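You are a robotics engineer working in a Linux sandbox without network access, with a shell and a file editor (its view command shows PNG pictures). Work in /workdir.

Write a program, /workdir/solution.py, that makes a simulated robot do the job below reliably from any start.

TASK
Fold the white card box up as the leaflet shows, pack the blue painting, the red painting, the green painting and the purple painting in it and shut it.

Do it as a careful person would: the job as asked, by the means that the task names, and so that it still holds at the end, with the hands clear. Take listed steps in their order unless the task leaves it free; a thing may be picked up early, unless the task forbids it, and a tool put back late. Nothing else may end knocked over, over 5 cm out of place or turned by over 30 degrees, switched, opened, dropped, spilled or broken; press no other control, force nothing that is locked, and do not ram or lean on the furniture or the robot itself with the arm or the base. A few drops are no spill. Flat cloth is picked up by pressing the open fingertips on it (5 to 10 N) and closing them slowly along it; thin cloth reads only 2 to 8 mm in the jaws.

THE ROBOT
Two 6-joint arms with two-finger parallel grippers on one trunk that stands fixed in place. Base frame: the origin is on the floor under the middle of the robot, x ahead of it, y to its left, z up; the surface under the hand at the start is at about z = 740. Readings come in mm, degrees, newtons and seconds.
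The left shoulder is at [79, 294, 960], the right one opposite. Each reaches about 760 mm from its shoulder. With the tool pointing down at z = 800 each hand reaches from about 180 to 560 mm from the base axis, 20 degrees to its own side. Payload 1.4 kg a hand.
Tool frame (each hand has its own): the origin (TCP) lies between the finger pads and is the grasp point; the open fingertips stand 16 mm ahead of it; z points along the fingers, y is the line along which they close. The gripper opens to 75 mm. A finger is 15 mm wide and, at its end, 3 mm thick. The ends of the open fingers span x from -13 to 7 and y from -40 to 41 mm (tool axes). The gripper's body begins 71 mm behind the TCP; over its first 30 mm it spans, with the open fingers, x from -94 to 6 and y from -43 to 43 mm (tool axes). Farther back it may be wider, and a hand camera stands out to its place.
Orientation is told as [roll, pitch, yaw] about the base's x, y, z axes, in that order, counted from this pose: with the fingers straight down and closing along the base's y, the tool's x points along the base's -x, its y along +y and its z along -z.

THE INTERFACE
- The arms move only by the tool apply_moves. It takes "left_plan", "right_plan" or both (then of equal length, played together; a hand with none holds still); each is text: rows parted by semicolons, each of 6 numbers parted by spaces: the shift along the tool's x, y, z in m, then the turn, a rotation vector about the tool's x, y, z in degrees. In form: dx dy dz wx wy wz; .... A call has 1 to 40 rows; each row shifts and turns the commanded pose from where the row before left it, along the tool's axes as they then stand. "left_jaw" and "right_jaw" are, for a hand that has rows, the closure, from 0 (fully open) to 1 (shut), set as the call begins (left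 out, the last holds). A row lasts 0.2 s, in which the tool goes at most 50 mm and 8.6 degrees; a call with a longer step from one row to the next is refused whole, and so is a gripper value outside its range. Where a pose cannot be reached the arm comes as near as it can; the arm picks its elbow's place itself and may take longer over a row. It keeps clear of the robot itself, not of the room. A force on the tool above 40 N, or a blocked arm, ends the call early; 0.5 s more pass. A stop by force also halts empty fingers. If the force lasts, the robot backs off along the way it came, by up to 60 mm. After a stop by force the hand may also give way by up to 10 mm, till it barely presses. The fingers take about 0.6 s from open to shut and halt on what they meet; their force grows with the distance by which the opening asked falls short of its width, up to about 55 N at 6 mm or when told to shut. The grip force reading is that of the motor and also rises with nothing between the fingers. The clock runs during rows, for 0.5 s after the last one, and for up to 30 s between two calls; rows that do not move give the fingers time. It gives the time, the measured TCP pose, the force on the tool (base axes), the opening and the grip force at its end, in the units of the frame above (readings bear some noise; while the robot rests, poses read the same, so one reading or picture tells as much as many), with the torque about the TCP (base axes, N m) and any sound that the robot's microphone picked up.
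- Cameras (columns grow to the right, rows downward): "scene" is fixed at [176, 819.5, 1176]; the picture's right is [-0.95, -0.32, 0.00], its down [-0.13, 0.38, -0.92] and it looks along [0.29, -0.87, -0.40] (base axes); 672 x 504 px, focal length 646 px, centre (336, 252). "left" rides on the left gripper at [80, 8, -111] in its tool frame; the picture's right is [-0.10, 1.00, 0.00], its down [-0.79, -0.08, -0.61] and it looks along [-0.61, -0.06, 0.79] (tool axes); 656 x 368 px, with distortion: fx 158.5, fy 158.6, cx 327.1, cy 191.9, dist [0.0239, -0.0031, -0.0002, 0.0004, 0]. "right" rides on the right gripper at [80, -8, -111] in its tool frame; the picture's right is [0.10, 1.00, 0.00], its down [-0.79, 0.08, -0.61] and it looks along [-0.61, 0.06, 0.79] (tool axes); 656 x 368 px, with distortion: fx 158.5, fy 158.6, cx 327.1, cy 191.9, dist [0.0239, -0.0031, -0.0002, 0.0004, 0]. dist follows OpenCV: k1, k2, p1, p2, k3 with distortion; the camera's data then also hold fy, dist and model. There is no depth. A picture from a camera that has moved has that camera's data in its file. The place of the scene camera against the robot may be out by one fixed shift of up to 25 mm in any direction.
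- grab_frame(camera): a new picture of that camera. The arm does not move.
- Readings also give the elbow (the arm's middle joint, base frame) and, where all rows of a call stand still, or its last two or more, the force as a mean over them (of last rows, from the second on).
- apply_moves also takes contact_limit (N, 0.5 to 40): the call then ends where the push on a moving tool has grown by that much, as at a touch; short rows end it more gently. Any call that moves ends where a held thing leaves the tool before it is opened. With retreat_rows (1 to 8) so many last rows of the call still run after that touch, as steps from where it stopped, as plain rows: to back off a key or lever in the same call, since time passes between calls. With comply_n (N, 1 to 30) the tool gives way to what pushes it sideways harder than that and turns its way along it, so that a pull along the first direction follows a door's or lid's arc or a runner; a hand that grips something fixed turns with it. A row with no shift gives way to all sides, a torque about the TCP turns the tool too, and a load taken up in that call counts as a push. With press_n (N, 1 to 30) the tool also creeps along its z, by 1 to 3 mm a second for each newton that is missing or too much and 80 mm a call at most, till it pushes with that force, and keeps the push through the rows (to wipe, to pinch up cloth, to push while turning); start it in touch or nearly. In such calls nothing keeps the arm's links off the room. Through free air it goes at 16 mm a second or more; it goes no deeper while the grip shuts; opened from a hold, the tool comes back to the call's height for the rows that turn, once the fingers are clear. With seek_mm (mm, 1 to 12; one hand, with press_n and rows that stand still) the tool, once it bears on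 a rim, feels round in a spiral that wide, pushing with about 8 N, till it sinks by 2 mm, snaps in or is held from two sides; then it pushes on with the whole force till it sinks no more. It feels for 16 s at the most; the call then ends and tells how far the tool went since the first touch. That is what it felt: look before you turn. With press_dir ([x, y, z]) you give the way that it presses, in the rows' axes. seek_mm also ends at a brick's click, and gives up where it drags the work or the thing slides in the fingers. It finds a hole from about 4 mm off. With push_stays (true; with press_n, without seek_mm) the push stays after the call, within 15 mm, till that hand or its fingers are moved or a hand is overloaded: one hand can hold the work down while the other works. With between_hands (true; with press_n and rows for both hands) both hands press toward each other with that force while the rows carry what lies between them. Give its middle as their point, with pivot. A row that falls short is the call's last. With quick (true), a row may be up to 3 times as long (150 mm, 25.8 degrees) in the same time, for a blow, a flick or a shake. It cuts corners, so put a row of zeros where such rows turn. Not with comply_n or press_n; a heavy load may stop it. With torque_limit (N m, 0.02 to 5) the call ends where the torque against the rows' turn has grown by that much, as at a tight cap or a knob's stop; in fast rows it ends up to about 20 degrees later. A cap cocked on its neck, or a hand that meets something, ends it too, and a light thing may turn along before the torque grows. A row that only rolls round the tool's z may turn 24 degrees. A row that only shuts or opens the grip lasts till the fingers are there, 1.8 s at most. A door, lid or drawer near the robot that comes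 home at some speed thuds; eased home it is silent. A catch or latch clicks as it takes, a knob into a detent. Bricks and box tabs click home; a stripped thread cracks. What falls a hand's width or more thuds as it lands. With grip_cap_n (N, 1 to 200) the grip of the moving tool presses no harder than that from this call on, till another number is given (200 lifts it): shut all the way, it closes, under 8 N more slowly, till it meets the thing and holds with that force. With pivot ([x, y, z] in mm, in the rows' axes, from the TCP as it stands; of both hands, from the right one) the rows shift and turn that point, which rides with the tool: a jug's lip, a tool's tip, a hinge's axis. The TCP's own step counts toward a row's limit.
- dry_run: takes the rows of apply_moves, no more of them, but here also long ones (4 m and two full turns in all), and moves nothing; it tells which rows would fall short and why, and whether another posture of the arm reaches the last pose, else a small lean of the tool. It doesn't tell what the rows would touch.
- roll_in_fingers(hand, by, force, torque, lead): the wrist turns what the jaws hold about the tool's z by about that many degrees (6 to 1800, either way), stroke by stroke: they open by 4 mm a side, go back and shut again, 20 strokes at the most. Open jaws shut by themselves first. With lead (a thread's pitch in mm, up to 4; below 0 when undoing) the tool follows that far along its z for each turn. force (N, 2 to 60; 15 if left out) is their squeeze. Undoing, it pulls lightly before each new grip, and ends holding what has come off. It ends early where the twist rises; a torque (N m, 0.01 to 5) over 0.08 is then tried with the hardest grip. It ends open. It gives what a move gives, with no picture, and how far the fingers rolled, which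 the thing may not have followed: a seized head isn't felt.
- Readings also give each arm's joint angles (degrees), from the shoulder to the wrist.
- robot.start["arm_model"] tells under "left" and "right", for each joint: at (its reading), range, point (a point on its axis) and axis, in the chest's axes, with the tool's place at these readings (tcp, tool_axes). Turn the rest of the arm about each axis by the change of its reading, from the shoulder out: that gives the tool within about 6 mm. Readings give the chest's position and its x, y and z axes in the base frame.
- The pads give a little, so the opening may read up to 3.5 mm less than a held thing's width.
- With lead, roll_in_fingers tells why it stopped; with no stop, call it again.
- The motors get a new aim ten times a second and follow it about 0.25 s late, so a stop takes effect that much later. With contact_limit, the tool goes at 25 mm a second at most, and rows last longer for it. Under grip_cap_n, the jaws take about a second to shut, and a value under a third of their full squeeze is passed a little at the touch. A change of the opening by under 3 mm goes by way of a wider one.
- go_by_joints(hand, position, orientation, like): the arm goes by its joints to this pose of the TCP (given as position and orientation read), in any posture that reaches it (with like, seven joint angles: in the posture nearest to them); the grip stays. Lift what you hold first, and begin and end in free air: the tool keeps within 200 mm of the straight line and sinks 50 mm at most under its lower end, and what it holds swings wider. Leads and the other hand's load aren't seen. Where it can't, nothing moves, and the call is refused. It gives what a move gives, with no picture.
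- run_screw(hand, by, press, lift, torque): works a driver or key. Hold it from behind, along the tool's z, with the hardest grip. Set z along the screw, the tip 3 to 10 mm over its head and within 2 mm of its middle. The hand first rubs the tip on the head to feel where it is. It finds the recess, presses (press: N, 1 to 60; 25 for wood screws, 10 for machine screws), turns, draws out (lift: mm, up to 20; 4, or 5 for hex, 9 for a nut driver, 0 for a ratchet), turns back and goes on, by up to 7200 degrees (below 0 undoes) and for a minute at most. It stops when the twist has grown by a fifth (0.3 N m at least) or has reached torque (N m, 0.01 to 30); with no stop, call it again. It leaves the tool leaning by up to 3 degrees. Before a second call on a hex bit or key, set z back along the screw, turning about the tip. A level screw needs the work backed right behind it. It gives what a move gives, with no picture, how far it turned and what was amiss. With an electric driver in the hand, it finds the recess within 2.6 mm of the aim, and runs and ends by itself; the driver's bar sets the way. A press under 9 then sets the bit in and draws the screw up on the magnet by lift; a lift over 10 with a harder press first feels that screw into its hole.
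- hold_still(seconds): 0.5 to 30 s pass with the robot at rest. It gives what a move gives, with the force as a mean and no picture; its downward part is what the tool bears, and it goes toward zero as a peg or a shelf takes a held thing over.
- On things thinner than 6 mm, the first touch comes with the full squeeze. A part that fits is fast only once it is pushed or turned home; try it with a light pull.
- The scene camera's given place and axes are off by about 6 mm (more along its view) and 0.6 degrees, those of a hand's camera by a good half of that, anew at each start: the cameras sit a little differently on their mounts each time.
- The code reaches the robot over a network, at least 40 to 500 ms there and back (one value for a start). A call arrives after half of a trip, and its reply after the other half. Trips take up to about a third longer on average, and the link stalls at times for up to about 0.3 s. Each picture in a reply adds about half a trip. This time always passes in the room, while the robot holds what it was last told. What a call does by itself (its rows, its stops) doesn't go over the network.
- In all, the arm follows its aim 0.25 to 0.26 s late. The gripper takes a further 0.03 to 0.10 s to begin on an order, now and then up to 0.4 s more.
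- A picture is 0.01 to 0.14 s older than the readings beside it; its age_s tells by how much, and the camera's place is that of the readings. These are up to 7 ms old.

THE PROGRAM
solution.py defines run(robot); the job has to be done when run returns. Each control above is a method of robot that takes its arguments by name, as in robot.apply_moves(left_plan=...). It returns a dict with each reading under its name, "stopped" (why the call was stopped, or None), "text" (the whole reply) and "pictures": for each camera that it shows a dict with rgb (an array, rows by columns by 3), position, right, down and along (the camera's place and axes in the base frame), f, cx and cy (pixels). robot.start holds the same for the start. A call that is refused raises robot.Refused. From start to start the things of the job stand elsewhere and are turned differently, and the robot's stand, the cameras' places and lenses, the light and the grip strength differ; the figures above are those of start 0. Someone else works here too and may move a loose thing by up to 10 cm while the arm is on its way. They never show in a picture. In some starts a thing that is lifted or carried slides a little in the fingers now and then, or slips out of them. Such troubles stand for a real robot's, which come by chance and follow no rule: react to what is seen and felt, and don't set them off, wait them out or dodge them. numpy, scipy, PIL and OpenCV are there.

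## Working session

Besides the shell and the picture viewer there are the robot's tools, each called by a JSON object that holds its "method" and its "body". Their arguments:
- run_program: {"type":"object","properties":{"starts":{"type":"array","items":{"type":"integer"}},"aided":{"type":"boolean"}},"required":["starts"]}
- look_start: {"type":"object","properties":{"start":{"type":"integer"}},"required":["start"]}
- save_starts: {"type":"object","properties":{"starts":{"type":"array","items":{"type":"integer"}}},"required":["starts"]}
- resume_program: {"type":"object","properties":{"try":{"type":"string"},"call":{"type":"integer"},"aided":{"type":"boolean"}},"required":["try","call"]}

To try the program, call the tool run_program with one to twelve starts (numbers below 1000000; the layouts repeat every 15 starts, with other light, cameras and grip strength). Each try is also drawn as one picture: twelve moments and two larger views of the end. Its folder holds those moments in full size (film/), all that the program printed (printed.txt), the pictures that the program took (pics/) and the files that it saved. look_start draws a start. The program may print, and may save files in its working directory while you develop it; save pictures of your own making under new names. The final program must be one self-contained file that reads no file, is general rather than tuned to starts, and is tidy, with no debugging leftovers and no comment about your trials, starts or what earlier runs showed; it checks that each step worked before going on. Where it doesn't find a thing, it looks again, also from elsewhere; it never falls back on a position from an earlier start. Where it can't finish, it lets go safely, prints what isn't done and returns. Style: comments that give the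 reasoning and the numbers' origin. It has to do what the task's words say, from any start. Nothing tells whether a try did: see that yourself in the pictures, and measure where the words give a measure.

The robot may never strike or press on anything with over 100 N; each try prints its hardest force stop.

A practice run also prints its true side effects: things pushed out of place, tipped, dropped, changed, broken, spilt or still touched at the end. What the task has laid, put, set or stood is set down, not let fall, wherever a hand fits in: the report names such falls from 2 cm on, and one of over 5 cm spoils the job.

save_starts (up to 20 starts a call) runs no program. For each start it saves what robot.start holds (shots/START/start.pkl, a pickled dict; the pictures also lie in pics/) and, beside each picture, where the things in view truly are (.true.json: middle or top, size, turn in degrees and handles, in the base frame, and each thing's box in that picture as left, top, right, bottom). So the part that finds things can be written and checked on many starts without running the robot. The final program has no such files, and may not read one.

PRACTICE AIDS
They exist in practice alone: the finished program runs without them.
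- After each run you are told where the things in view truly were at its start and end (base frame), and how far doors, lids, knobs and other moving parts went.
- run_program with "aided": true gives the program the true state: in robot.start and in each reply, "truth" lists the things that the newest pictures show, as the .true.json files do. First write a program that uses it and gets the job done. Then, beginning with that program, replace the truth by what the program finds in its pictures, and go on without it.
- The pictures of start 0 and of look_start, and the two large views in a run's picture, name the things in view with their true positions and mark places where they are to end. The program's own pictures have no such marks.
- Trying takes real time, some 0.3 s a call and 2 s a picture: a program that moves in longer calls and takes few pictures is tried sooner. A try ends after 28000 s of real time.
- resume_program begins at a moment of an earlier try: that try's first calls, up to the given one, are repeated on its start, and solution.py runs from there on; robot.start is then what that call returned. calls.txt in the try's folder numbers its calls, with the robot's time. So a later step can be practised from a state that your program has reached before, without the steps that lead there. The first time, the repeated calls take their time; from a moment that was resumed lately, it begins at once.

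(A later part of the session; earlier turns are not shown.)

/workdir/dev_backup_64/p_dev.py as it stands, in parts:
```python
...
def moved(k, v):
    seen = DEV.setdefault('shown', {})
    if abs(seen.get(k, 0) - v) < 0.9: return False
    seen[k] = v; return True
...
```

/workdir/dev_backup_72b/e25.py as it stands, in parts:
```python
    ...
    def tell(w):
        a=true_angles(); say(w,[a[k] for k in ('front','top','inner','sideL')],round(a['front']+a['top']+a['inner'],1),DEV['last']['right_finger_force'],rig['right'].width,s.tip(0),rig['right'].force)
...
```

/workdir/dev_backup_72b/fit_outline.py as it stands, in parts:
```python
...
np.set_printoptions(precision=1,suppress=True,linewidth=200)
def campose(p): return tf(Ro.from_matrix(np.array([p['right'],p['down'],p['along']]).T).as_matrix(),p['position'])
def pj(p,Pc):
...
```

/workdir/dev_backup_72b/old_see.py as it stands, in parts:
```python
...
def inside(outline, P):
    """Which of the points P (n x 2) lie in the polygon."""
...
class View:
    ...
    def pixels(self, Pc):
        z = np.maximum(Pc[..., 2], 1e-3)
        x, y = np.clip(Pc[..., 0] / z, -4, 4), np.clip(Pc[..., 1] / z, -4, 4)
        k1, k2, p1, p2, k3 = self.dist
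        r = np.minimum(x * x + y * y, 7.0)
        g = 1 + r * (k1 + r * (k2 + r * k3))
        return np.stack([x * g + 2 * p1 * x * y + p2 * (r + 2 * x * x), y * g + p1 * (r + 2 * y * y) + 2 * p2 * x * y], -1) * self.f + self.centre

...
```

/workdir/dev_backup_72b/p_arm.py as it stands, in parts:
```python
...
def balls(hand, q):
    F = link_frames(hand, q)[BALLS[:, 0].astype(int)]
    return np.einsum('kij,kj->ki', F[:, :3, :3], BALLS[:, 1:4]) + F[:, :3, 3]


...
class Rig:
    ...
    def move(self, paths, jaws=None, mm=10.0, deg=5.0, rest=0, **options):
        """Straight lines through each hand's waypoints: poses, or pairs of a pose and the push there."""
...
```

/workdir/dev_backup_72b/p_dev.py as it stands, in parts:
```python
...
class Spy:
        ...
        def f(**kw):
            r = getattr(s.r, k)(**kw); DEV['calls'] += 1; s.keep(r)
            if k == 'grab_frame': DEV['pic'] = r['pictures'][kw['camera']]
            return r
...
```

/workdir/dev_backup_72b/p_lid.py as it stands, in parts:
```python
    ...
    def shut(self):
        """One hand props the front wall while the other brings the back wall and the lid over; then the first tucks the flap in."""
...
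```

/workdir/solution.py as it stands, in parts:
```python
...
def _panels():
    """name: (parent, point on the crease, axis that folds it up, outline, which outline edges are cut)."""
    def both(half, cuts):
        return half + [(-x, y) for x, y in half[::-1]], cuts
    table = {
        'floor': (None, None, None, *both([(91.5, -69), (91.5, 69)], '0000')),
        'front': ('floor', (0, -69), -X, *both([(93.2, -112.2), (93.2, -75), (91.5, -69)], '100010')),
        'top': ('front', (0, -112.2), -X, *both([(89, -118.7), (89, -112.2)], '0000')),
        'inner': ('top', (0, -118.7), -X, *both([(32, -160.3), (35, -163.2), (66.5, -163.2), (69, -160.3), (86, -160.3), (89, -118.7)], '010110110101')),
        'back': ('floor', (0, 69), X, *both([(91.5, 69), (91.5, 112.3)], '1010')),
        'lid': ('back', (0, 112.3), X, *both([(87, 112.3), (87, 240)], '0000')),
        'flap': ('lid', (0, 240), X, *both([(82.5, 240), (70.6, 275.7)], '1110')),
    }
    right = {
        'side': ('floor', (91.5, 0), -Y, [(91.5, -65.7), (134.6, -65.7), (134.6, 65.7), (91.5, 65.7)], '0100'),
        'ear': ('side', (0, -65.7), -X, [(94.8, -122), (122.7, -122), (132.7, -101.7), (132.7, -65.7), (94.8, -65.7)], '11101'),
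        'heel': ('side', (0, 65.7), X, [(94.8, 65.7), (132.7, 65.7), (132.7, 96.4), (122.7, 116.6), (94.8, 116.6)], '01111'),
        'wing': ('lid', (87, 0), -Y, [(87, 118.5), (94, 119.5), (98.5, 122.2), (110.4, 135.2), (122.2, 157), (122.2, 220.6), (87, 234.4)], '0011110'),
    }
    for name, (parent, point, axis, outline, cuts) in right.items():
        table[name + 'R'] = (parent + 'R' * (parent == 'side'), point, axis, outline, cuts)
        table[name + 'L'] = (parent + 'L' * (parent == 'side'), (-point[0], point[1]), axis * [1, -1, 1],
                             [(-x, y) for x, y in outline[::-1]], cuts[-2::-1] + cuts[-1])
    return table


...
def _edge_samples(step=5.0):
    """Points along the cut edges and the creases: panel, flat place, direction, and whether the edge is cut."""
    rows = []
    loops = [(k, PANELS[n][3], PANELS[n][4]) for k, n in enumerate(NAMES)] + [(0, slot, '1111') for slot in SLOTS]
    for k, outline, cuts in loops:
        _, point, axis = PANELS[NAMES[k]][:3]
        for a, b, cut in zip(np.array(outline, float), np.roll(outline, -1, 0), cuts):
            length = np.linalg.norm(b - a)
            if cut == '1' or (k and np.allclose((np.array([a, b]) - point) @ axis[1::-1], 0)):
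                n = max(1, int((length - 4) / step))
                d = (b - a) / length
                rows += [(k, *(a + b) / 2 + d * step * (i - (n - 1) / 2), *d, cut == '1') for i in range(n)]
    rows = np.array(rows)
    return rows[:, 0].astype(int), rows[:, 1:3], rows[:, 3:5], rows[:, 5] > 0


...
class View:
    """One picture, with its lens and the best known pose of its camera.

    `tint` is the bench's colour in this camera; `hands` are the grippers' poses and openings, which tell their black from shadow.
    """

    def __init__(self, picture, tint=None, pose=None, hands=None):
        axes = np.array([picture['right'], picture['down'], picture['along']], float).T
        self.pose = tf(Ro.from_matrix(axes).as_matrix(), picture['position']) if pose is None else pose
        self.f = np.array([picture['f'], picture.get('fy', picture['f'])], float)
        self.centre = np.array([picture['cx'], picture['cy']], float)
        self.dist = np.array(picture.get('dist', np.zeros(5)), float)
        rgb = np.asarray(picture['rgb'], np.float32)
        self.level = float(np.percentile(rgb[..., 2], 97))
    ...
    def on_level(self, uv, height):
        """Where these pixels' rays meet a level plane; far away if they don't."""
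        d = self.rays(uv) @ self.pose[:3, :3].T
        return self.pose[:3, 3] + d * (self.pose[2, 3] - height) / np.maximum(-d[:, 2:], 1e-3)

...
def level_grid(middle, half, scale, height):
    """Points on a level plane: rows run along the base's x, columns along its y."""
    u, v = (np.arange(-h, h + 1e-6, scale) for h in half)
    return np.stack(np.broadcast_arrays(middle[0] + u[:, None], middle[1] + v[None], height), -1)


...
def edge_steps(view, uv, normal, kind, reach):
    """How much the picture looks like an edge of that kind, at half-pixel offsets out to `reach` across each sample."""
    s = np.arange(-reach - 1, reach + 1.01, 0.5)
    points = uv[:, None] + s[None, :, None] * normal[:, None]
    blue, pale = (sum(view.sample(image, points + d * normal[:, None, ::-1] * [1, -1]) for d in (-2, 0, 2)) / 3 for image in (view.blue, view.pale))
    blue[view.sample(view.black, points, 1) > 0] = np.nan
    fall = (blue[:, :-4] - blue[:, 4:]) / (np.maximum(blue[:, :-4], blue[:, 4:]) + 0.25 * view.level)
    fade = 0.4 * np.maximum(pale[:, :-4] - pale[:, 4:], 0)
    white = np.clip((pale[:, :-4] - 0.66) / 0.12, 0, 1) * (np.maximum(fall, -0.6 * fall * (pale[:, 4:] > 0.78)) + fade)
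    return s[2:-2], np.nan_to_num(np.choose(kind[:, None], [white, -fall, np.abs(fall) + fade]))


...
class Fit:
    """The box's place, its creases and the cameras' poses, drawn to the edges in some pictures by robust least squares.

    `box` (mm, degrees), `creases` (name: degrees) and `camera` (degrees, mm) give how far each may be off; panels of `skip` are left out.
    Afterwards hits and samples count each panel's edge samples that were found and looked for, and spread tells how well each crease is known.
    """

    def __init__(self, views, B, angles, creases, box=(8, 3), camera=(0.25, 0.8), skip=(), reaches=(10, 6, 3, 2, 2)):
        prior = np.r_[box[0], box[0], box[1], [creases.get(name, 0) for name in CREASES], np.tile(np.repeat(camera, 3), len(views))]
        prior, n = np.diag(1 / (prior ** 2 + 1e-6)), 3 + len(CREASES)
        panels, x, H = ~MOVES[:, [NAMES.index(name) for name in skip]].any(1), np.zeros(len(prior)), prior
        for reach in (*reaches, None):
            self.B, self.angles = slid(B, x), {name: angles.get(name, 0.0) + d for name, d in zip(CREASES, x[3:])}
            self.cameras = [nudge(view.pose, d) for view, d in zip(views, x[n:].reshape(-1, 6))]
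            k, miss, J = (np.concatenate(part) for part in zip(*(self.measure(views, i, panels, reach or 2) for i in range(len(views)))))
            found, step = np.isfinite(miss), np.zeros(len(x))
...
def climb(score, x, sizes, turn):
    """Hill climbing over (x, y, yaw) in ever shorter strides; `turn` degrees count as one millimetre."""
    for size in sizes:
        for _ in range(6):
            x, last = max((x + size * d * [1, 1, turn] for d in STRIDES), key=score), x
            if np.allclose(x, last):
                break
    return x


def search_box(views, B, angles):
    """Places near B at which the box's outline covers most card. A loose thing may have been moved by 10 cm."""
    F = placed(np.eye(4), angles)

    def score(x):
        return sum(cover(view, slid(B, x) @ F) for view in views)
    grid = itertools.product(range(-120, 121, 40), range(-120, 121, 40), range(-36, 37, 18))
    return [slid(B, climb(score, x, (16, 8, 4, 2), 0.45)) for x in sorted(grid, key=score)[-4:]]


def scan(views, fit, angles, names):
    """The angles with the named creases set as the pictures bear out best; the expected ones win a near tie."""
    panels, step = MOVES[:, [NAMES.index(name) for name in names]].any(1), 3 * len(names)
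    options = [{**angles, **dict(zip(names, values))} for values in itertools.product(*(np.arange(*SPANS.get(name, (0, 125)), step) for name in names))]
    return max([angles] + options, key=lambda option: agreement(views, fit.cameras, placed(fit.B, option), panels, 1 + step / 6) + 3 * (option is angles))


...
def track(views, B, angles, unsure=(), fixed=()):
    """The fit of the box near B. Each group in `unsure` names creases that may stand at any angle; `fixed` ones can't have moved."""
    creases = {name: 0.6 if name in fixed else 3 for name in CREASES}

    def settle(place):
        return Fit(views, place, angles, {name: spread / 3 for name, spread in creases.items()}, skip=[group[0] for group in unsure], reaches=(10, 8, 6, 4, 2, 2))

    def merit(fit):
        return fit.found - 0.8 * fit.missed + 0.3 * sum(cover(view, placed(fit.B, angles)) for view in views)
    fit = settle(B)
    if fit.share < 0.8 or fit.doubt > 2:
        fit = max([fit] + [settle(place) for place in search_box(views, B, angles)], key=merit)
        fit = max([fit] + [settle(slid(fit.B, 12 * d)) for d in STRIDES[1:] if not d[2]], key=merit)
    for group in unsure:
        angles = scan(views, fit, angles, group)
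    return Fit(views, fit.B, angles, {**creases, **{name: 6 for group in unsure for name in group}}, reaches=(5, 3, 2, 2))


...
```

```bash
cd /workdir/dev
cat > p_core.py <<'E'
"""Folds a white card box up as its leaflet shows, packs four paintings in it and shuts it.

The blank is modelled as hinged panels. Its place and the angles of its creases are fitted to the edges in the hand cameras'
pictures before and after every piece of work, and each step of the job is repeated until the pictures show it done. While it
is still flat, the blank is also the target against which both arms are calibrated. The arms are soft, so a force is asked for
by commanding the hand as far beyond its place as the joints' stiffness needs for it.

Lengths are in mm, angles in degrees and forces in newtons. Poses are 4 x 4 matrices in the base frame. A hand's pose is that
of the point between its fingertips, and a hand's `gap` is its opening.
"""
import collections
import contextlib
import functools
import itertools

import cv2
import numpy as np
from scipy.optimize import least_squares
from scipy.spatial import ConvexHull
from scipy.spatial.distance import cdist
from scipy.spatial.transform import Rotation


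class Trouble(Exception):
    """A piece of work did not come off."""


class Slip(Trouble):
    """The controller stopped a move because a panel that touched both fingers has left one of them."""


class Moved(Exception):
    """A thing is not where it was when the work on it was planned."""


# ------------------------------------------------------------------------------------------------------------------ geometry

X, Y, Z = np.eye(3)
# The bench's height as the task gives it. Whatever it is off by goes into the arms' calibration.
TABLE = 740.0


def rot(axis, deg):
    axis = np.asarray(axis, float)
    return cv2.Rodrigues(axis / np.linalg.norm(axis) * np.radians(deg))[0]


def rotvec(R):
    return np.degrees(Rotation.from_matrix(R).as_rotvec())


def tf(R=None, p=None):
    """The pose with these axes and this origin."""
    T = np.eye(4)
    if R is not None:
        T[:3, :3] = R
    if p is not None:
        T[:3, 3] = p
    return T


def inv(T):
    return tf(T[:3, :3].T, -T[:3, :3].T @ T[:3, 3])


def ap(T, P):
    """Applies a pose to a point or to an array of points."""
    return np.asarray(P, float) @ T[:3, :3].T + T[:3, 3]


def about(axis, deg, point):
    """The turn about an axis through a point."""
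    R, point = rot(axis, deg), np.asarray(point, float)
    return tf(R, point - R @ point)


def shifted(T, d):
    return tf(T[:3, :3], T[:3, 3] + np.asarray(d, float))


def nudge(T, x):
    """The pose turned about its own origin by the rotation vector x[:3] and shifted by x[3:6]."""
    return tf(cv2.Rodrigues(np.radians(x[:3]))[0] @ T[:3, :3], T[:3, 3] + x[3:6])


def slid(T, step):
    """The pose moved over the bench by (x, y, yaw)."""
    return tf(rot(Z, step[2]) @ T[:3, :3], T[:3, 3] + [step[0], step[1], 0])


def blend(A, B, t):
    """The pose a share t of the way from A to B."""
    w = Rotation.from_matrix(A[:3, :3].T @ B[:3, :3]).as_rotvec()
    return tf(A[:3, :3] @ cv2.Rodrigues(w * t)[0], A[:3, 3] * (1 - t) + B[:3, 3] * t)


def wrap(deg):
    return (deg + 180.0) % 360.0 - 180.0


def heading(v):
    return np.degrees(np.arctan2(v[1], v[0]))


def yaw_of(T):
    return heading(T[:3, 0])


def flat_pose(x, y, yaw):
    return tf(rot(Z, yaw), [x, y, TABLE])


def gone(A, B, reach):
    """How far a thing of this reach has gone over the bench from one pose to the other, at its worst end."""
    return np.linalg.norm(A[:2, 3] - B[:2, 3]) + reach * np.radians(abs(wrap(yaw_of(A) - yaw_of(B))))


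# ---------------------------------------------------------------------------------------------------------------- kinematics

HANDS = ('left', 'right')
SIGN = {'left': -1.0, 'right': 1.0}
# The tool's axes with the fingers straight down, and with all wrist joints in their middle.
DOWN = np.diag([-1.0, 1.0, -1.0])
HOME = np.array([[0.0, 0, 1], [0, 1, 0], [-1, 0, 0]])
# The ranges of the six joints that move and the lengths of the links, from the robot's arm_model.
LIMITS = np.array([[-148, 173], [-88, 118], [2, 175], [-88, 88], [2, 178], [-118, 118.0]])
UPPER, FORE, WRIST = 264.0, np.array([245.0, 60.0]), 74.0
# The fingertips stand this far ahead of the TCP.
TIP = 15.5
WRIST_TO_TIP = np.array([44.0, 0.0, 166.3 + TIP])


def other(hand):
    return HANDS[1 - HANDS.index(hand)]


def arm_base(hand):
    return np.array([60.0, -300.0 * SIGN[hand], 960.0])


def link_frames(hand, q):
    """The frames of the upper arm, the forearm, the two wrist links and the fingertips, for six joint angles."""
    s = SIGN[hand]
    R1 = rot(Z, s * q[0])
    R2 = R1 @ rot(Y, q[1])
    R3 = R2 @ rot(Y, q[2] - 90)
    R4 = R3 @ rot(Y, q[3])
    R5 = R4 @ rot(Z, -s * (q[4] - 90))
    R = R5 @ rot(X, s * q[5]) @ HOME
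    shoulder = arm_base(hand) + R1 @ [20, 0, 0]
    elbow = shoulder + R2 @ [0, 0, UPPER]
    fourth = elbow + R3 @ [FORE[0], 0, FORE[1]]
    wrist = fourth + R4 @ [WRIST, 0, 0]
    return np.array([tf(R2, shoulder), tf(R3, elbow), tf(R4, fourth), tf(R5, wrist), tf(R, wrist + R @ WRIST_TO_TIP)])


def forward(hand, q):
    """The fingertips' pose, and each joint's point and axis."""
    s, F = SIGN[hand], link_frames(hand, q)
    across = F[0, :3, 1]
    points = np.array([arm_base(hand), *F[[0, 1, 2, 3, 3], :3, 3]])
    return F[4], points, np.array([s * Z, across, across, across, -s * F[2, :3, 2], s * F[3, :3, 0]])


def inverse(hand, T):
    """The joint angles (elbow up) for a pose, and the least room left to a joint's end or to 15 degrees from a straight arm."""
    s = SIGN[hand]
    w = T[:3, 3] - T[:3, :3] @ WRIST_TO_TIP - arm_base(hand)
    yaw = heading(w)
    M = rot(Z, -yaw) @ T[:3, :3] @ HOME.T
    side = np.degrees(np.arcsin(np.clip(M[1, 0], -1, 1)))
    pitch = np.degrees(np.arctan2(-M[2, 0], M[0, 0]))
    if pitch < -90:
        pitch += 360
    roll = np.degrees(np.arctan2(-M[1, 2], M[1, 1]))
    r = np.hypot(w[0], w[1]) - 20 - WRIST * np.cos(np.radians(pitch))
    h = w[2] + WRIST * np.sin(np.radians(pitch))
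    d, fore = np.hypot(r, h), np.hypot(*FORE)
    bend = np.arccos(np.clip((d * d - UPPER ** 2 - fore ** 2) / (2 * UPPER * fore), -1, 1))
    lean = np.degrees(np.arctan2(r, h) - np.arctan2(fore * np.sin(bend), UPPER + fore * np.cos(bend)))
    elbow = np.degrees(bend) + heading(FORE)
    q = np.array([s * yaw, lean, elbow, pitch - lean - elbow + 90, 90 - s * side, s * roll])
    return q, min(joint_room(q), np.degrees(bend) - 15 - max(0, d - UPPER - fore))


def joint_room(q):
    return min((q - LIMITS[:, 0]).min(), (LIMITS[:, 1] - q).min())


def read_pose(reply, hand):
    R = Rotation.from_euler('xyz', reply[hand + '_orientation'], degrees=True).as_matrix() @ DOWN
    return tf(R, reply[hand + '_position'] + TIP * R[:, 2])


def tool(p, yaw=0.0, pitch=0.0, roll=0.0):
    """A hand's pose at p. With pitch the fingers point ahead, away from the camera's side; with roll they point to the left."""
    return tf(rot(Z, yaw) @ rot(Y, -pitch) @ rot(X, roll) @ DOWN, p)


@functools.lru_cache(maxsize=16)
def hand_parts(gap):
    """Points on each finger, on the gripper's body and on its camera, after the task's figures and the hands' pictures.

    A finger is a wedge: straight on the camera's side, sloping back at 45 degrees on the other, and thicker toward its root.
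    """
    fingers = [[(x, side * (gap / 2 + outside * (3 + 0.3 * d)), -d)
                for d in (0, 8, 16, 24, 32, 40, 45, 50, 55, 70) for outside in (0, 1)
                for x in np.linspace(max(-95, -6 - d - 2.3 * max(0, d - 40)), 6, 2 + d // 7)] for side in (-1, 1)]
    body = [(x, y, z) for x in range(-94, 7, 20) for y in (-50, 0, 50) for z in (-62, -87, -117, -150, -200)]
    camera = [(x, y, z) for x in (70, 105) for y in (-20, 20) for z in (-100, -135)]
    return [np.array(part, float) for part in (*fingers, body, camera)]
E
cat > p_see.py <<'E'


# ------------------------------------------------------------------------------------------------------------------- the box

# The card's thickness. Its creases hinge in its middle plane.
CARD = 3.0


def blank():
    """name: (parent, a point on the crease, the axis that folds it up, outline, which of the outline's edges are cut).

    The sizes are measured from pictures of the flat blank. The box's frame lies in the middle of its floor, with x to the
    right as seen from the front and y toward the lid. The front rolls over into a double wall (front, top, inner) round the
    sides' front ears; the back ears are called heels here. The lid has a wing at each side and a flap at its end.
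    """
    def both(half):
        return half + [(-x, y) for x, y in half[::-1]]
    tabbed = [(32, -160.3), (35, -163.2), (66.5, -163.2), (69, -160.3), (86, -160.3), (89, -118.7)]
    panels = {
        'floor': (None, None, None, both([(91.5, -69), (91.5, 69)]), '0000'),
        'front': ('floor', (0, -69), -X, both([(93.2, -112.2), (93.2, -75), (91.5, -69)]), '100010'),
        'top': ('front', (0, -112.2), -X, both([(89, -118.7), (89, -112.2)]), '0000'),
        'inner': ('top', (0, -118.7), -X, both(tabbed), '010110110101'),
        'back': ('floor', (0, 69), X, both([(91.5, 69), (91.5, 112.3)]), '1010'),
        'lid': ('back', (0, 112.3), X, both([(87, 112.3), (87, 240)]), '0000'),
        'flap': ('lid', (0, 240), X, both([(82.5, 240), (70.6, 275.7)]), '1110'),
    }
    wing = [(87, 118.5), (94, 119.5), (98.5, 122.2), (110.4, 135.2), (122.2, 157), (122.2, 220.6), (87, 234.4)]
    right = {
        'side': ('floor', (91.5, 0), -Y, [(91.5, -65.7), (134.6, -65.7), (134.6, 65.7), (91.5, 65.7)], '0100'),
        'ear': ('side', (0, -65.7), -X, [(94.8, -122), (122.7, -122), (132.7, -101.7), (132.7, -65.7), (94.8, -65.7)], '11101'),
        'heel': ('side', (0, 65.7), X, [(94.8, 65.7), (132.7, 65.7), (132.7, 96.4), (122.7, 116.6), (94.8, 116.6)], '01111'),
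        'wing': ('lid', (87, 0), -Y, wing, '0011110'),
    }
    for name, (parent, point, axis, outline, cuts) in right.items():
        panels[name + 'R'] = (parent + 'R' * (parent == 'side'), point, axis, outline, cuts)
        panels[name + 'L'] = (parent + 'L' * (parent == 'side'), (-point[0], point[1]), axis * [1, -1, 1],
                              [(-x, y) for x, y in outline[::-1]], cuts[-2::-1] + cuts[-1])
    return panels


PANELS = blank()
NAMES = list(PANELS)
CREASES = NAMES[1:]
SIDES, WINGS, EARS, HEELS = ((name + 'R', name + 'L') for name in ('side', 'wing', 'ear', 'heel'))
COVER = ('lid', 'flap', *WINGS)
# The two holes in the floor that take the inner wall's tabs.
SLOTS = [[(x - 18.3, -64.9), (x - 18.3, -60.3), (x + 18.3, -60.3), (x + 18.3, -64.9)] for x in (50.3, -50.3)]


def edge_samples(step=5.0):
    """Points along the cut edges and the creases: panel, flat place, direction, and whether the edge is cut."""
    rows = []
    for k, outline, cuts in [(k, *PANELS[name][3:]) for k, name in enumerate(NAMES)] + [(0, slot, '1111') for slot in SLOTS]:
        _, point, axis = PANELS[NAMES[k]][:3]
        for a, b, cut in zip(np.array(outline, float), np.roll(outline, -1, 0), cuts):
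            if cut == '1' or (k and np.allclose((np.array([a, b]) - point) @ axis[1::-1], 0)):
                length = np.linalg.norm(b - a)
                n, d = max(1, int((length - 4) / step)), (b - a) / length
                rows += [(k, *(a + b) / 2 + d * step * (i - (n - 1) / 2), *d, cut == '1') for i in range(n)]
    rows = np.array(rows)
    return rows[:, 0].astype(int), rows[:, 1:3], rows[:, 3:5], rows[:, 5] > 0


def border(name):
    """A panel's convex hull as eight half planes (x, y, offset), negative inside."""
    planes = ConvexHull(PANELS[name][3]).equations
    return np.vstack([planes, np.tile([0.0, 0.0, -1.0], (8 - len(planes), 1))])


def rim(name):
    """A panel's outline, in pieces so short that the lens leaves them straight."""
    outline = np.array(PANELS[name][3], float)
    P = np.vstack([np.linspace(a, b, 1 + int(np.linalg.norm(b - a) / 20), endpoint=False)
                   for a, b in zip(outline, np.roll(outline, -1, 0))])
    return np.c_[P, np.full(len(P), CARD / 2)]


def lineage(name):
    """The panel and all those that it hangs on."""
    return [name] + (lineage(PANELS[name][0]) if PANELS[name][0] else [])


EDGE_PANEL, EDGE_POINT, EDGE_ALONG, EDGE_CUT = edge_samples()
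BORDERS, RIMS = np.array([border(name) for name in NAMES]), [rim(name) for name in NAMES]
PARENT = np.array([NAMES.index(PANELS[name][0] or name) for name in NAMES])
# MOVES[panel, crease]: whether that crease moves that panel.
MOVES = np.array([[crease in lineage(name) for crease in NAMES] for name in NAMES])


def frames(angles):
    """For each panel the move that takes its flat coordinates to its folded place in the box's frame."""
    out = {'floor': np.eye(4)}
    for name in CREASES:
        parent, point, axis = PANELS[name][:3]
        out[name] = out[parent] @ about(axis, angles.get(name, 0.0), [*point, CARD / 2])
    return out


def placed(B, angles):
    """The panels' frames for a box at B."""
    return B @ np.array(list(frames(angles).values()))


def outlines(F):
    return [ap(T, points) for T, points in zip(F, RIMS)]


def hanging_on(names):
    """Which panels these creases move."""
    return MOVES[:, [NAMES.index(name) for name in names]].any(1)


# ------------------------------------------------------------------------------------------------------------------ pictures

# The bench's wood in neutral light, as red, green and blue. Each camera's cast is taken out by bringing the bench to this.
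BENCH = np.array([1.0, 0.84, 0.61])


def level_grid(middle, half, scale, height):
    """Points on a level plane: rows run along the base's x, columns along its y."""
    u, v = (np.arange(-h, h + 1e-6, scale) for h in half)
    return np.stack(np.broadcast_arrays(middle[0] + u[:, None], middle[1] + v[None], height), -1)


class View:
    """One picture, with its lens and the best known pose of its camera.

    `tint` is the bench's colour in this camera. `hands` are the grippers' poses and gaps, which tell their black from shadow.
    Brightness is always taken against `level`, that of lit card, so that the light and the exposure don't matter.
    """

    def __init__(self, picture, tint=None, pose=None, hands=None):
        axes = np.array([picture['right'], picture['down'], picture['along']], float).T
        self.pose = tf(Rotation.from_matrix(axes).as_matrix(), picture['position']) if pose is None else pose
        self.f = np.array([picture['f'], picture.get('fy', picture['f'])], float)
        self.centre = np.array([picture['cx'], picture['cy']], float)
        self.dist = np.array(picture.get('dist', np.zeros(5)), float)
        rgb = np.asarray(picture['rgb'], np.float32)
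        self.level = float(np.percentile(rgb[..., 2], 97))
        self.black = self.robot_mask(rgb, hands)
        if tint is None:
            P = level_grid((470, 0), (210, 400), 10, TABLE)
            colours = self.sample(rgb, self.project(P), 0)[self.shows(P)]
            tint = np.median(colours / (colours[:, :1] + 1), 0)
        self.tint = tint
        self.rgb = rgb * (BENCH / tint).astype(np.float32)
        # White card differs most from wood in blue. Blue over red is 0.61 for wood and near 1 for card, also in shadow.
        self.blue = cv2.GaussianBlur(rgb[..., 2], (0, 0), 0.6)
        soft = cv2.GaussianBlur(self.rgb, (0, 0), 0.8) + 3
        self.pale = np.minimum(soft[..., 2] / soft[..., 0], 1.0)
        card = np.clip((self.pale - 0.76) / 0.1, -1, 1) * (self.black == 0) * (soft.min(2) > 0.4 * soft.max(2))
        card = cv2.resize(card.astype(np.float32), None, fx=1 / 3, fy=1 / 3, interpolation=cv2.INTER_AREA)
        # White beyond the part of the bench that the arms reach is the leaflet or the wall.
        P = self.on_level(3 * np.indices(card.shape)[::-1].reshape(2, -1).T + 1, TABLE).reshape(*card.shape, 3)
        self.card = np.where((np.abs(P[..., 0] - 470) < 280) & (np.abs(P[..., 1]) < 480), card, np.minimum(card, 0))

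    def robot_mask(self, rgb, hands):
        """The pixels that the black grippers take up, with a rim for their blur."""
        black = (rgb.max(2) < max(45, 0.36 * self.level)).astype(np.uint8)
        if hands:
            near = np.zeros_like(black)
            for P in (ap(T, part) for T, gap in hands for part in hand_parts(gap)):
                P = P[ap(inv(self.pose), P)[:, 2] > 15]
                if len(P):
                    cv2.fillConvexPoly(near, cv2.convexHull(self.project(P).astype(np.int32)), 1)
            black &= cv2.dilate(near, np.ones((13, 13), np.uint8))
        black = cv2.morphologyEx(black, cv2.MORPH_OPEN, np.ones((3, 3) if hands else (9, 9), np.uint8))
        return cv2.dilate(black, np.ones((5, 5), np.uint8))

    def project(self, P, pose=None):
        """The pixels of points, by OpenCV's lens model; points beside or behind the camera land outside the picture."""
        Pc = ap(inv(self.pose if pose is None else pose), P)
        z = np.maximum(Pc[..., 2], np.hypot(Pc[..., 0], Pc[..., 1]) / 4 + 1e-6)
        x, y = Pc[..., 0] / z, Pc[..., 1] / z
        k1, k2, p1, p2, k3 = self.dist
        r = np.minimum(x * x + y * y, 7.0)
        g = 1 + r * (k1 + r * (k2 + r * k3))
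        bent = x * g + 2 * p1 * x * y + p2 * (r + 2 * x * x), y * g + p1 * (r + 2 * y * y) + 2 * p2 * x * y
        return np.stack(bent, -1) * self.f + self.centre

    def rays(self, uv):
        K = np.array([[self.f[0], 0, self.centre[0]], [0, self.f[1], self.centre[1]], [0, 0, 1]])
        xy = cv2.undistortPoints(np.asarray(uv, float).reshape(-1, 1, 2), K, self.dist).reshape(-1, 2)
        return np.c_[xy, np.ones(len(xy))]

    def on_level(self, uv, height):
        """Where these pixels' rays meet a level plane; far away if they don't."""
        d = self.rays(uv) @ self.pose[:3, :3].T
        return self.pose[:3, 3] + d * (self.pose[2, 3] - height) / np.maximum(-d[:, 2:], 1e-3)

    @staticmethod
    def sample(image, uv, outside=np.nan):
        u, v = np.moveaxis(uv.astype(np.float32), -1, 0)
        return cv2.remap(image, u, v, cv2.INTER_LINEAR, borderMode=cv2.BORDER_CONSTANT, borderValue=(outside,) * 3)

    def shows(self, P):
        """Whether these points are in the picture and not behind a gripper."""
        return self.sample(self.black, self.project(P), 1) == 0


def visible_edges(view, pose, F, panels):
    """The samples of these panels that a camera at `pose` should see as an edge: panel, point, pixel, outward normal, kind.

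    A face that looks up or into the box is white, and ends where the light falls (kind 0). A face that looks at the bench is
    as brown as the bench: there the outline counts, which is a rise of light beyond a dark cut edge (1) or else a step either
    way (2). A crease counts where it is an outline, with both its panels on one side of the line of sight and neither seen
    nearly edge on, and as a ridge between a lit level face and an upright one.
    """
    index = np.flatnonzero(panels[EDGE_PANEL])
    k, cut, eye = EDGE_PANEL[index], EDGE_CUT[index], pose[:3, 3]
    own, parent = F[k], F[PARENT[k]]

    def in_plane(T, flat):
        return np.einsum('kij,kj->ki', T[:, :3, :2], flat)
    P = in_plane(own, EDGE_POINT[index]) + own[:, :3, 2] * CARD / 2 + own[:, :3, 3]
    flat_out = EDGE_ALONG[index, ::-1] * [1, -1]
    along, out, sight = in_plane(own, EDGE_ALONG[index]), in_plane(own, flat_out), eye - P
    across = np.cross(along, sight)
    across /= np.linalg.norm(across, axis=1)[:, None] + 1e-9
    a, b = (across * out).sum(1), (across * in_plane(parent, flat_out)).sum(1)
    across *= np.sign(a)[:, None]
    side = np.sign((sight * own[:, :3, 2]).sum(1))
    face = own[:, :3, 2] * side[:, None]
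    kind = np.where(cut & (face[:, 2] > -0.35 * side), 0, np.where(cut & ((sight * out).sum(1) > 0), 1, 2))
    up, parent_up = own[:, 2, 2], parent[:, 2, 2]
    ridge = ~cut & (a * b > 0) & (side < 0) & (np.abs(up - parent_up) > 0.6) & (np.minimum(up, parent_up) < -0.6)

    # What is seen is not the card's middle plane but the corner of it that makes the step.
    corner = np.where(ridge[:, None], -0.85 * (own[:, :3, 2] + parent[:, :3, 2]), across)
    P = P + CARD / 2 * np.where(cut[:, None], face * np.where(kind == 1, -1, 1)[:, None], corner)
    keep = np.where(cut, np.abs(a) > 0.08, ((a * b < 0) | ridge) & (np.abs(a) > 0.25 * (P[:, 2] < TABLE + 6)))
    keep &= view.shows(ap(view.pose @ inv(pose), P)[None])[0]
    k, cut, P, along, across, kind = (values[keep] for values in (k, cut, P, along, across, kind))

    # A sample is hidden if its line of sight passes through another panel.
    Q, e = ((points[None] - F[:, None, :3, 3]) @ F[:, :3, :3] - CARD / 2 * Z for points in (P, eye[None]))
    t = Q[..., 2] / (Q[..., 2] - e[..., 2] + 1e-9)
    hit = Q[..., :2] + t[..., None] * (e - Q)[..., :2]
    covered = (t > 0) & (t < 1) & ((hit @ BORDERS[..., :2].transpose(0, 2, 1) + BORDERS[:, None, :, 2]).max(2) < 1.0)
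    covered[k, np.arange(len(k))] = False
    covered[PARENT[k], np.arange(len(k))] &= cut
    free = ~covered.any(0)

    uv, ahead, aside = view.project(np.array([P, P + 0.1 * along, P + 0.1 * across])[:, free], pose)
    normal = (ahead - uv)[:, ::-1] * [1, -1]
    normal *= (np.sign(((aside - uv) * normal).sum(1)) / (np.linalg.norm(normal, axis=1) + 1e-12))[:, None]
    return k[free], P[free], uv, normal, kind[free]


def edge_steps(view, uv, normal, kind, reach):
    """How much the picture looks like an edge of that kind, at half-pixel offsets out to `reach` across each sample.

    The step is taken over two pixels, the cameras' blur, and averaged along the edge against their grain.
    """
    s = np.arange(-reach - 1, reach + 1.01, 0.5)
    points, along = uv[:, None] + s[None, :, None] * normal[:, None], normal[:, None, ::-1] * [1, -1]
    blue, pale = (sum(view.sample(image, points + d * along) for d in (-2, 0, 2)) / 3 for image in (view.blue, view.pale))
    blue[view.sample(view.black, points, 1) > 0] = np.nan
    fall = (blue[:, :-4] - blue[:, 4:]) / (np.maximum(blue[:, :-4], blue[:, 4:]) + 0.25 * view.level)
    fade = 0.4 * np.maximum(pale[:, :-4] - pale[:, 4:], 0)
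    # In front of other card, a white face may also end with a rise of light.
    white = np.clip((pale[:, :-4] - 0.66) / 0.12, 0, 1) * (np.maximum(fall, -0.6 * fall * (pale[:, 4:] > 0.78)) + fade)
    return s[2:-2], np.nan_to_num(np.choose(kind[:, None], [white, -fall, np.abs(fall) + fade]))


def cover(view, F):
    """How much more card than bench is seen where the box would show white faces, in patches of 5 x 5 pixels."""
    mask, eye, rims = np.zeros(view.card.shape, np.uint8), view.pose[:3, 3], outlines(F)
    corners = np.round((view.project(np.vstack(rims)) - 1) / 3 * 8).astype(np.int32)
    polygons = np.split(corners, np.cumsum([len(P) for P in rims])[:-1])
    side = np.sign(((eye - F[:, :3, 3]) * F[:, :3, 2]).sum(1))
    # The flat panels are painted first, then the standing ones from far to near.
    for k in np.argsort([(P[:, 2].max() > TABLE + 12) * 1000 - np.linalg.norm(P.mean(0) - eye) for P in rims]):
        cv2.fillPoly(mask, [polygons[k]], int(side[k] * (F[k, 2, 2] + 0.35) > 0), shift=3)
    return float(view.card[mask > 0].sum()) * 9 / 25


def agreement(views, cameras, F, panels, reach):
    """The edge samples of these panels that the pictures bear out, less those that they don't, plus a share of `cover`."""
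    total = 0.0
    for view, pose in zip(views, cameras):
        uv, normal, kind = visible_edges(view, pose, F, panels)[2:]
        total += 0.3 * cover(view, F)
        if len(uv):
            total += (np.clip(edge_steps(view, uv, normal, kind, reach)[1].max(1) / 0.16, 0, 1) - 0.55).sum()
    return total


class Fit:
    """The box's place, its creases and the cameras' poses, drawn to the edges in some pictures by robust least squares.

    `box` (mm, degrees), `creases` (name: degrees) and `camera` (degrees, mm) give how far each may be off; the default for the
    cameras is what the calibrated arms are good for. Panels that hang on a crease in `skip` are left out. The edges are
    looked for within each of `reaches` (pixels) in turn. Afterwards `hits` and `samples` count each panel's edge samples that
    were found and looked for, `spread` tells how well each crease is known, and `doubt` (mm) how well the box's place.
    """

    def __init__(self, views, B, angles, creases, box=(8, 3), camera=(0.25, 0.8), skip=(), reaches=(10, 6, 3, 2, 2)):
        prior = np.r_[box[0], box[0], box[1], [creases.get(name, 0) for name in CREASES], np.tile(np.repeat(camera, 3), len(views))]
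        prior = np.diag(1 / (prior ** 2 + 1e-6))
        panels, x, H = ~hanging_on(skip), np.zeros(len(prior)), prior
        for reach in (*reaches, None):
            self.B, self.angles = slid(B, x), {name: angles.get(name, 0.0) + d for name, d in zip(CREASES, x[3:])}
            self.cameras = [nudge(view.pose, d) for view, d in zip(views, x[3 + len(CREASES):].reshape(-1, 6))]
            k, miss, J = map(np.concatenate, zip(*(self.measure(views, i, panels, reach or 2) for i in range(len(views)))))
            found, step = np.isfinite(miss), np.zeros(len(x))
            for _ in range(6 if reach else 0):
                # An edge is good to about 0.9 pixels; one that is off by much of the reach is some other edge.
                w = 1 / (1 + ((miss + J @ step)[found] / (reach / 4)) ** 2) ** 2 / 0.9 ** 2
                H = J[found].T @ (J[found] * w[:, None]) + prior
                step = -np.linalg.solve(H, J[found].T @ (w * miss[found]) + prior @ x)
            x = x + step
        self.hits, self.samples = (dict(zip(NAMES, np.bincount(some, minlength=len(NAMES)))) for some in (k[np.abs(miss) < 1], k))
        spread = np.sqrt(np.diag(np.linalg.inv(H)))
        self.spread, self.doubt = dict(zip(CREASES, spread[3:])), max(spread[0], spread[1], 2 * spread[2])
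        self.found = sum(self.hits.values())
        self.missed, self.share = len(k) - self.found, self.found / (len(k) + 1e-9)

    def shows(self, name, expected):
        """Whether the edges that hang on this crease were found and tell its angle. Fewer will do if they say what was expected."""
        hits, samples = (sum(counts[panel] for panel in NAMES if name in lineage(panel)) for counts in (self.hits, self.samples))
        share = 0.35 if abs(self.angles[name] - expected) < 4.5 else 0.55
        return hits >= 4 and hits > share * samples and self.spread[name] < 2.7

    def measure(self, views, i, panels, reach):
        """For each sample in one picture: its panel, how many pixels it lies beyond its edge, and how each unknown moves it."""
        view, pose, F = views[i], self.cameras[i], placed(self.B, self.angles)
        k, P, uv, normal, kind = visible_edges(view, pose, F, panels)
        J = np.zeros((len(k), 3 + len(CREASES) + 6 * len(views)))
        if not len(k):
            return k, np.zeros(0), J
        # Of two clear steps the nearer one is taken, and its peak is placed by a parabola. Under 7 % it is the wood's grain.
        s, step = edge_steps(view, uv, normal, kind, reach)

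        def around(j):
            return (step[np.arange(len(k)), j + d] for d in (-1, 0, 1))
        j = np.clip((np.minimum(step, 0.35) * (1 - 0.5 * (s / reach) ** 2) + 0.2 * step).argmax(1), 1, len(s) - 2)
        a, b, c = around(j)
        j = np.clip(j + np.sign(c - a).astype(int) * (np.maximum(a, c) > b), 1, len(s) - 2)
        a, b, c = around(j)
        miss = np.where(b > 0.07, -s[j] - 0.25 * np.clip((a - c) / (a - 2 * b + c - 1e-9), -2, 2), np.nan)
        gradient = ((view.project(P + 0.01 * np.eye(3)[:, None], pose) - uv) * normal).sum(2).T / 0.01

        def turning(point):
            return np.radians(np.cross(P - point, gradient))
        J[:, :2], J[:, 2] = gradient[:, :2], turning(self.B[:3, 3])[:, 2]
        for m, name in enumerate(CREASES, 1):
            _, point, axis = PANELS[name][:3]
            J[:, 2 + m] = MOVES[k, m] * (turning(ap(F[m], [*point, CARD / 2])) @ F[m, :3, :3] @ axis)
        J[:, 3 + len(CREASES) + 6 * i:][:, :6] = -np.c_[turning(pose[:3, 3]), gradient]
        return k, miss, J


STRIDES = [np.array(d) for d in sorted(itertools.product((0, 1, -1), repeat=3), key=np.count_nonzero) if np.count_nonzero(d) < 3]
# Where a crease may rest. Pressed right over, it springs back to less than 125 degrees; the ears stop the front at upright,
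# and only they can also be bent the wrong way.
SPANS = {**dict.fromkeys(CREASES, (0, 125)), **dict.fromkeys(EARS + HEELS, (-30, 125)), 'front': (0, 100), 'inner': (0, 140)}


def climb(score, x, sizes, turn):
    """Hill climbing over (x, y, yaw) in ever shorter strides; `turn` degrees count as one millimetre."""
    for size in sizes:
        for _ in range(6):
            x, last = max((x + size * d * [1, 1, turn] for d in STRIDES), key=score), x
            if np.allclose(x, last):
                break
    return x


def search_box(views, B, angles):
    """Places near B at which the box's outline covers most card. A loose thing may have been moved by 10 cm."""
    F = placed(np.eye(4), angles)

    def score(x):
        return sum(cover(view, slid(B, x) @ F) for view in views)
    grid = itertools.product(range(-120, 121, 40), range(-120, 121, 40), range(-36, 37, 18))
    return [slid(B, climb(score, x, (16, 8, 4, 2), 0.45)) for x in sorted(grid, key=score)[-4:]]


def scan(views, fit, angles, names):
    """The angles with the named creases set as the pictures bear out best; the expected ones win a near tie."""
    panels, step = hanging_on(names), 3 * len(names)
    options = [{**angles, **dict(zip(names, values))} for values in itertools.product(*(range(*SPANS[n], step) for n in names))]

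    def score(option):
        return agreement(views, fit.cameras, placed(fit.B, option), panels, 1 + step / 6) + 3 * (option is angles)
    return max([angles] + options, key=score)


def track(views, B, angles, unsure=(), fixed=()):
    """The fit of the box near B. Each group in `unsure` names creases that may stand at any angle; `fixed` ones can't have moved.

    The box is placed first, by its sure panels alone; if that fits badly, it is searched for.
    """
    creases = {name: 0.6 if name in fixed else 3 for name in CREASES}

    def settle(place):
        stiff = {name: spread / 3 for name, spread in creases.items()}
        return Fit(views, place, angles, stiff, skip=[group[0] for group in unsure], reaches=(10, 8, 6, 4, 2, 2))

    def merit(fit):
        return fit.found - 0.8 * fit.missed + 0.3 * sum(cover(view, placed(fit.B, angles)) for view in views)
    fit = settle(B)
    if fit.share < 0.8 or fit.doubt > 2:
        fit = max([fit] + [settle(place) for place in search_box(views, B, angles)], key=merit)
        fit = max([fit] + [settle(slid(fit.B, 12 * d)) for d in STRIDES[1:] if not d[2]], key=merit)
    for group in unsure:
        angles = scan(views, fit, angles, group)
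    return Fit(views, fit.B, angles, {**creases, **{name: 6 for group in unsure for name in group}}, reaches=(5, 3, 2, 2))


def match_blank(view, middle, span, yaws, scale):
    """The flat blank's best place within `span` of `middle`, by its white against the bench in a plan view of `scale` mm a pixel."""
    reach = 320  # The flap's corners lie 285 mm from the middle of the floor.
    P = level_grid(middle, (span + reach,) * 2, scale, TABLE + CARD)
    rgb = view.sample(view.rgb, view.project(P), 0)
    white = np.clip((rgb[..., 2] / (rgb[..., 0] + 1) - 0.77) / 0.08, -1, 1)
    white[(rgb.min(2) < 0.7 * rgb.max(2)) | (rgb[..., 2] < 0.4 * view.level)] = -1
    white = (white * view.shows(P)).astype(np.float32)
    band, best = np.ones((int(48 / scale) + 1,) * 2, np.uint8), (-np.inf, None)
    for yaw in yaws:
        shape = np.zeros((int(2 * reach / scale) + 1,) * 2, np.uint8)
        for panel in PANELS.values():
            corners = (np.array(panel[3]) @ rot(Z, yaw)[:2, :2].T + reach)[:, ::-1] / scale
            cv2.fillPoly(shape, [np.round(16 * corners).astype(np.int32)], 1, shift=4)
        # A band inside the outline is to be white and one outside it is not; the middle counts for less.
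        template = 2.0 * shape - cv2.dilate(shape, band) - 0.6 * cv2.erode(shape, band)
        scores = cv2.matchTemplate(white, template.astype(np.float32), cv2.TM_CCORR) / np.abs(template).sum()
        _, score, _, (col, row) = cv2.minMaxLoc(scores)
        if score > best[0]:
            best = (score, flat_pose(middle[0] - span + row * scale, middle[1] - span + col * scale, yaw))
    return best[1]


# The points of the open fingers that their own camera sees, in the hand's frame.
TIP_MARKS = np.array([[6.0, -39.2, -2.1], [6.0, 39.2, -2.1]])


def fingertips(view, mount):
    """The pixel of each open finger's point, found as the apex of its dark outline; None if the ground behind it is unfit."""
    tips = []
    for guess in view.project(TIP_MARKS, mount):
        u, v = np.meshgrid(np.arange(-13, 13, 0.125), np.arange(-13, 16, 0.125))
        patch = view.sample(view.blue, np.stack([u, v], -1) + guess)
        dark, light = np.percentile(patch, [4, 70])
        if light - dark < 0.3 * view.level:
            return None
        _, labels, stats, _ = cv2.connectedComponentsWithStats((patch < dark + 0.45 * (light - dark)).astype(np.uint8))
        rows, cols = np.nonzero(labels == 1 + stats[1:, cv2.CC_STAT_AREA].argmax())
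        top = rows < rows.min() + 12
        if rows.min() == 0 or np.ptp(cols[top]) > 48:
            return None
        tips.append(guess + [u[0, 0] + cols[top].mean() / 8, v[0, 0] + rows.min() / 8])
    return np.array(tips)
E
cat > p_paint.py <<'E'


# A painting's size, measured from pictures, and the band of hue (degrees) in which each one's marbling lies.
PAINTING = np.array([70.0, 50.0, 16.0])
CORNERS = np.array(list(itertools.product((-0.5, 0.5), (-0.5, 0.5), (0, 1)))) * PAINTING
HUES = {'blue': (195, 245), 'red': (-14, 14), 'green': (68, 165), 'purple': (255, 335)}


def find_painting(view, colour, foot=TABLE, middle=(480, 0), half=(250, 460)):
    """How well a painting that lies at the height `foot`, within `half` of `middle`, is seen (0 to 1), and its pose.

    Its marbling is of its hue and of white, never as brown as the bench, so its outline is laid over as much of those as it
    can cover. More of its hue or of deep shade just round it tells of some other thing, and counts against it.
    """
    hue, saturation, value = cv2.split(cv2.cvtColor(cv2.GaussianBlur(view.rgb, (0, 0), 0.7), cv2.COLOR_RGB2HSV))
    (low, high), free = HUES[colour], view.black == 0
    own = (((hue - low) % 360 < high - low) & (saturation > 0.22) & (value > 0.2 * view.level) & free).astype(np.float32)
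    brown = (np.abs(hue - 36) < 16) & (saturation > 0.26) & (saturation < 0.65)
    worth = np.where(own, 0.75, np.where(brown, -1.25, -0.15) * free).astype(np.float32)
    amiss = 2 * own + ((value < 0.3 * view.level) & free) * np.float32(0.4)
    # Candidates are where its hue is dense in a plan view. What is seen at a glancing angle is too coarse to tell.
    P = level_grid(middle, half, 4, foot + PAINTING[2])
    dense = cv2.blur(view.sample(own, view.project(P), 0), (13, 13))
    dense[np.linalg.norm(P - view.pose[:3, 3], axis=2) > 2.6 * (view.pose[2, 3] - foot)] = 0

    def covered(place, image=worth, scale=1.0):
        """The image's sum over the outline of a painting at this place."""
        hull = cv2.convexHull(view.project(ap(place, CORNERS * scale)).astype(np.float32))[:, 0]
        corner, size = np.floor(hull.min(0)).astype(int), np.ceil(np.ptp(hull, axis=0)).astype(int) + 2
        mask = np.zeros(size[::-1], np.uint8)
        cv2.fillConvexPoly(mask, np.round((hull - corner) * 16).astype(np.int32), 255, cv2.LINE_AA, 4)
        return (cv2.warpAffine(image, np.c_[np.eye(2), -corner], tuple(size), flags=cv2.INTER_NEAREST) * (mask / 255)).sum()

    def fitted(place):
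        def score(x):
            return covered(slid(place, x))
        rough = max((climb(score, np.array([0.0, 0, yaw]), (8, 4), 2) for yaw in (0, 60, 120)), key=score)
        return slid(place, climb(score, rough, (2, 1), 2))
    best = (0.0, None)
    for _ in range(3):
        if dense.max() < 0.2:
            break
        peak = P.reshape(-1, 3)[dense.argmax()] - PAINTING[2] * Z
        dense[np.linalg.norm(P - peak, axis=2) < 70] = 0
        place = fitted(tf(None, peak))
        ring = covered(place, amiss, 1.7) - covered(place, amiss, 1.1)
        quality = (covered(place, own - brown) - ring) / max(150, covered(place, np.ones_like(own)))
        if quality > best[0] and (np.abs(place[:2, 3] - middle) < half).all():
            best = (quality, place)
    return best
E
```

```text
(no output)
```

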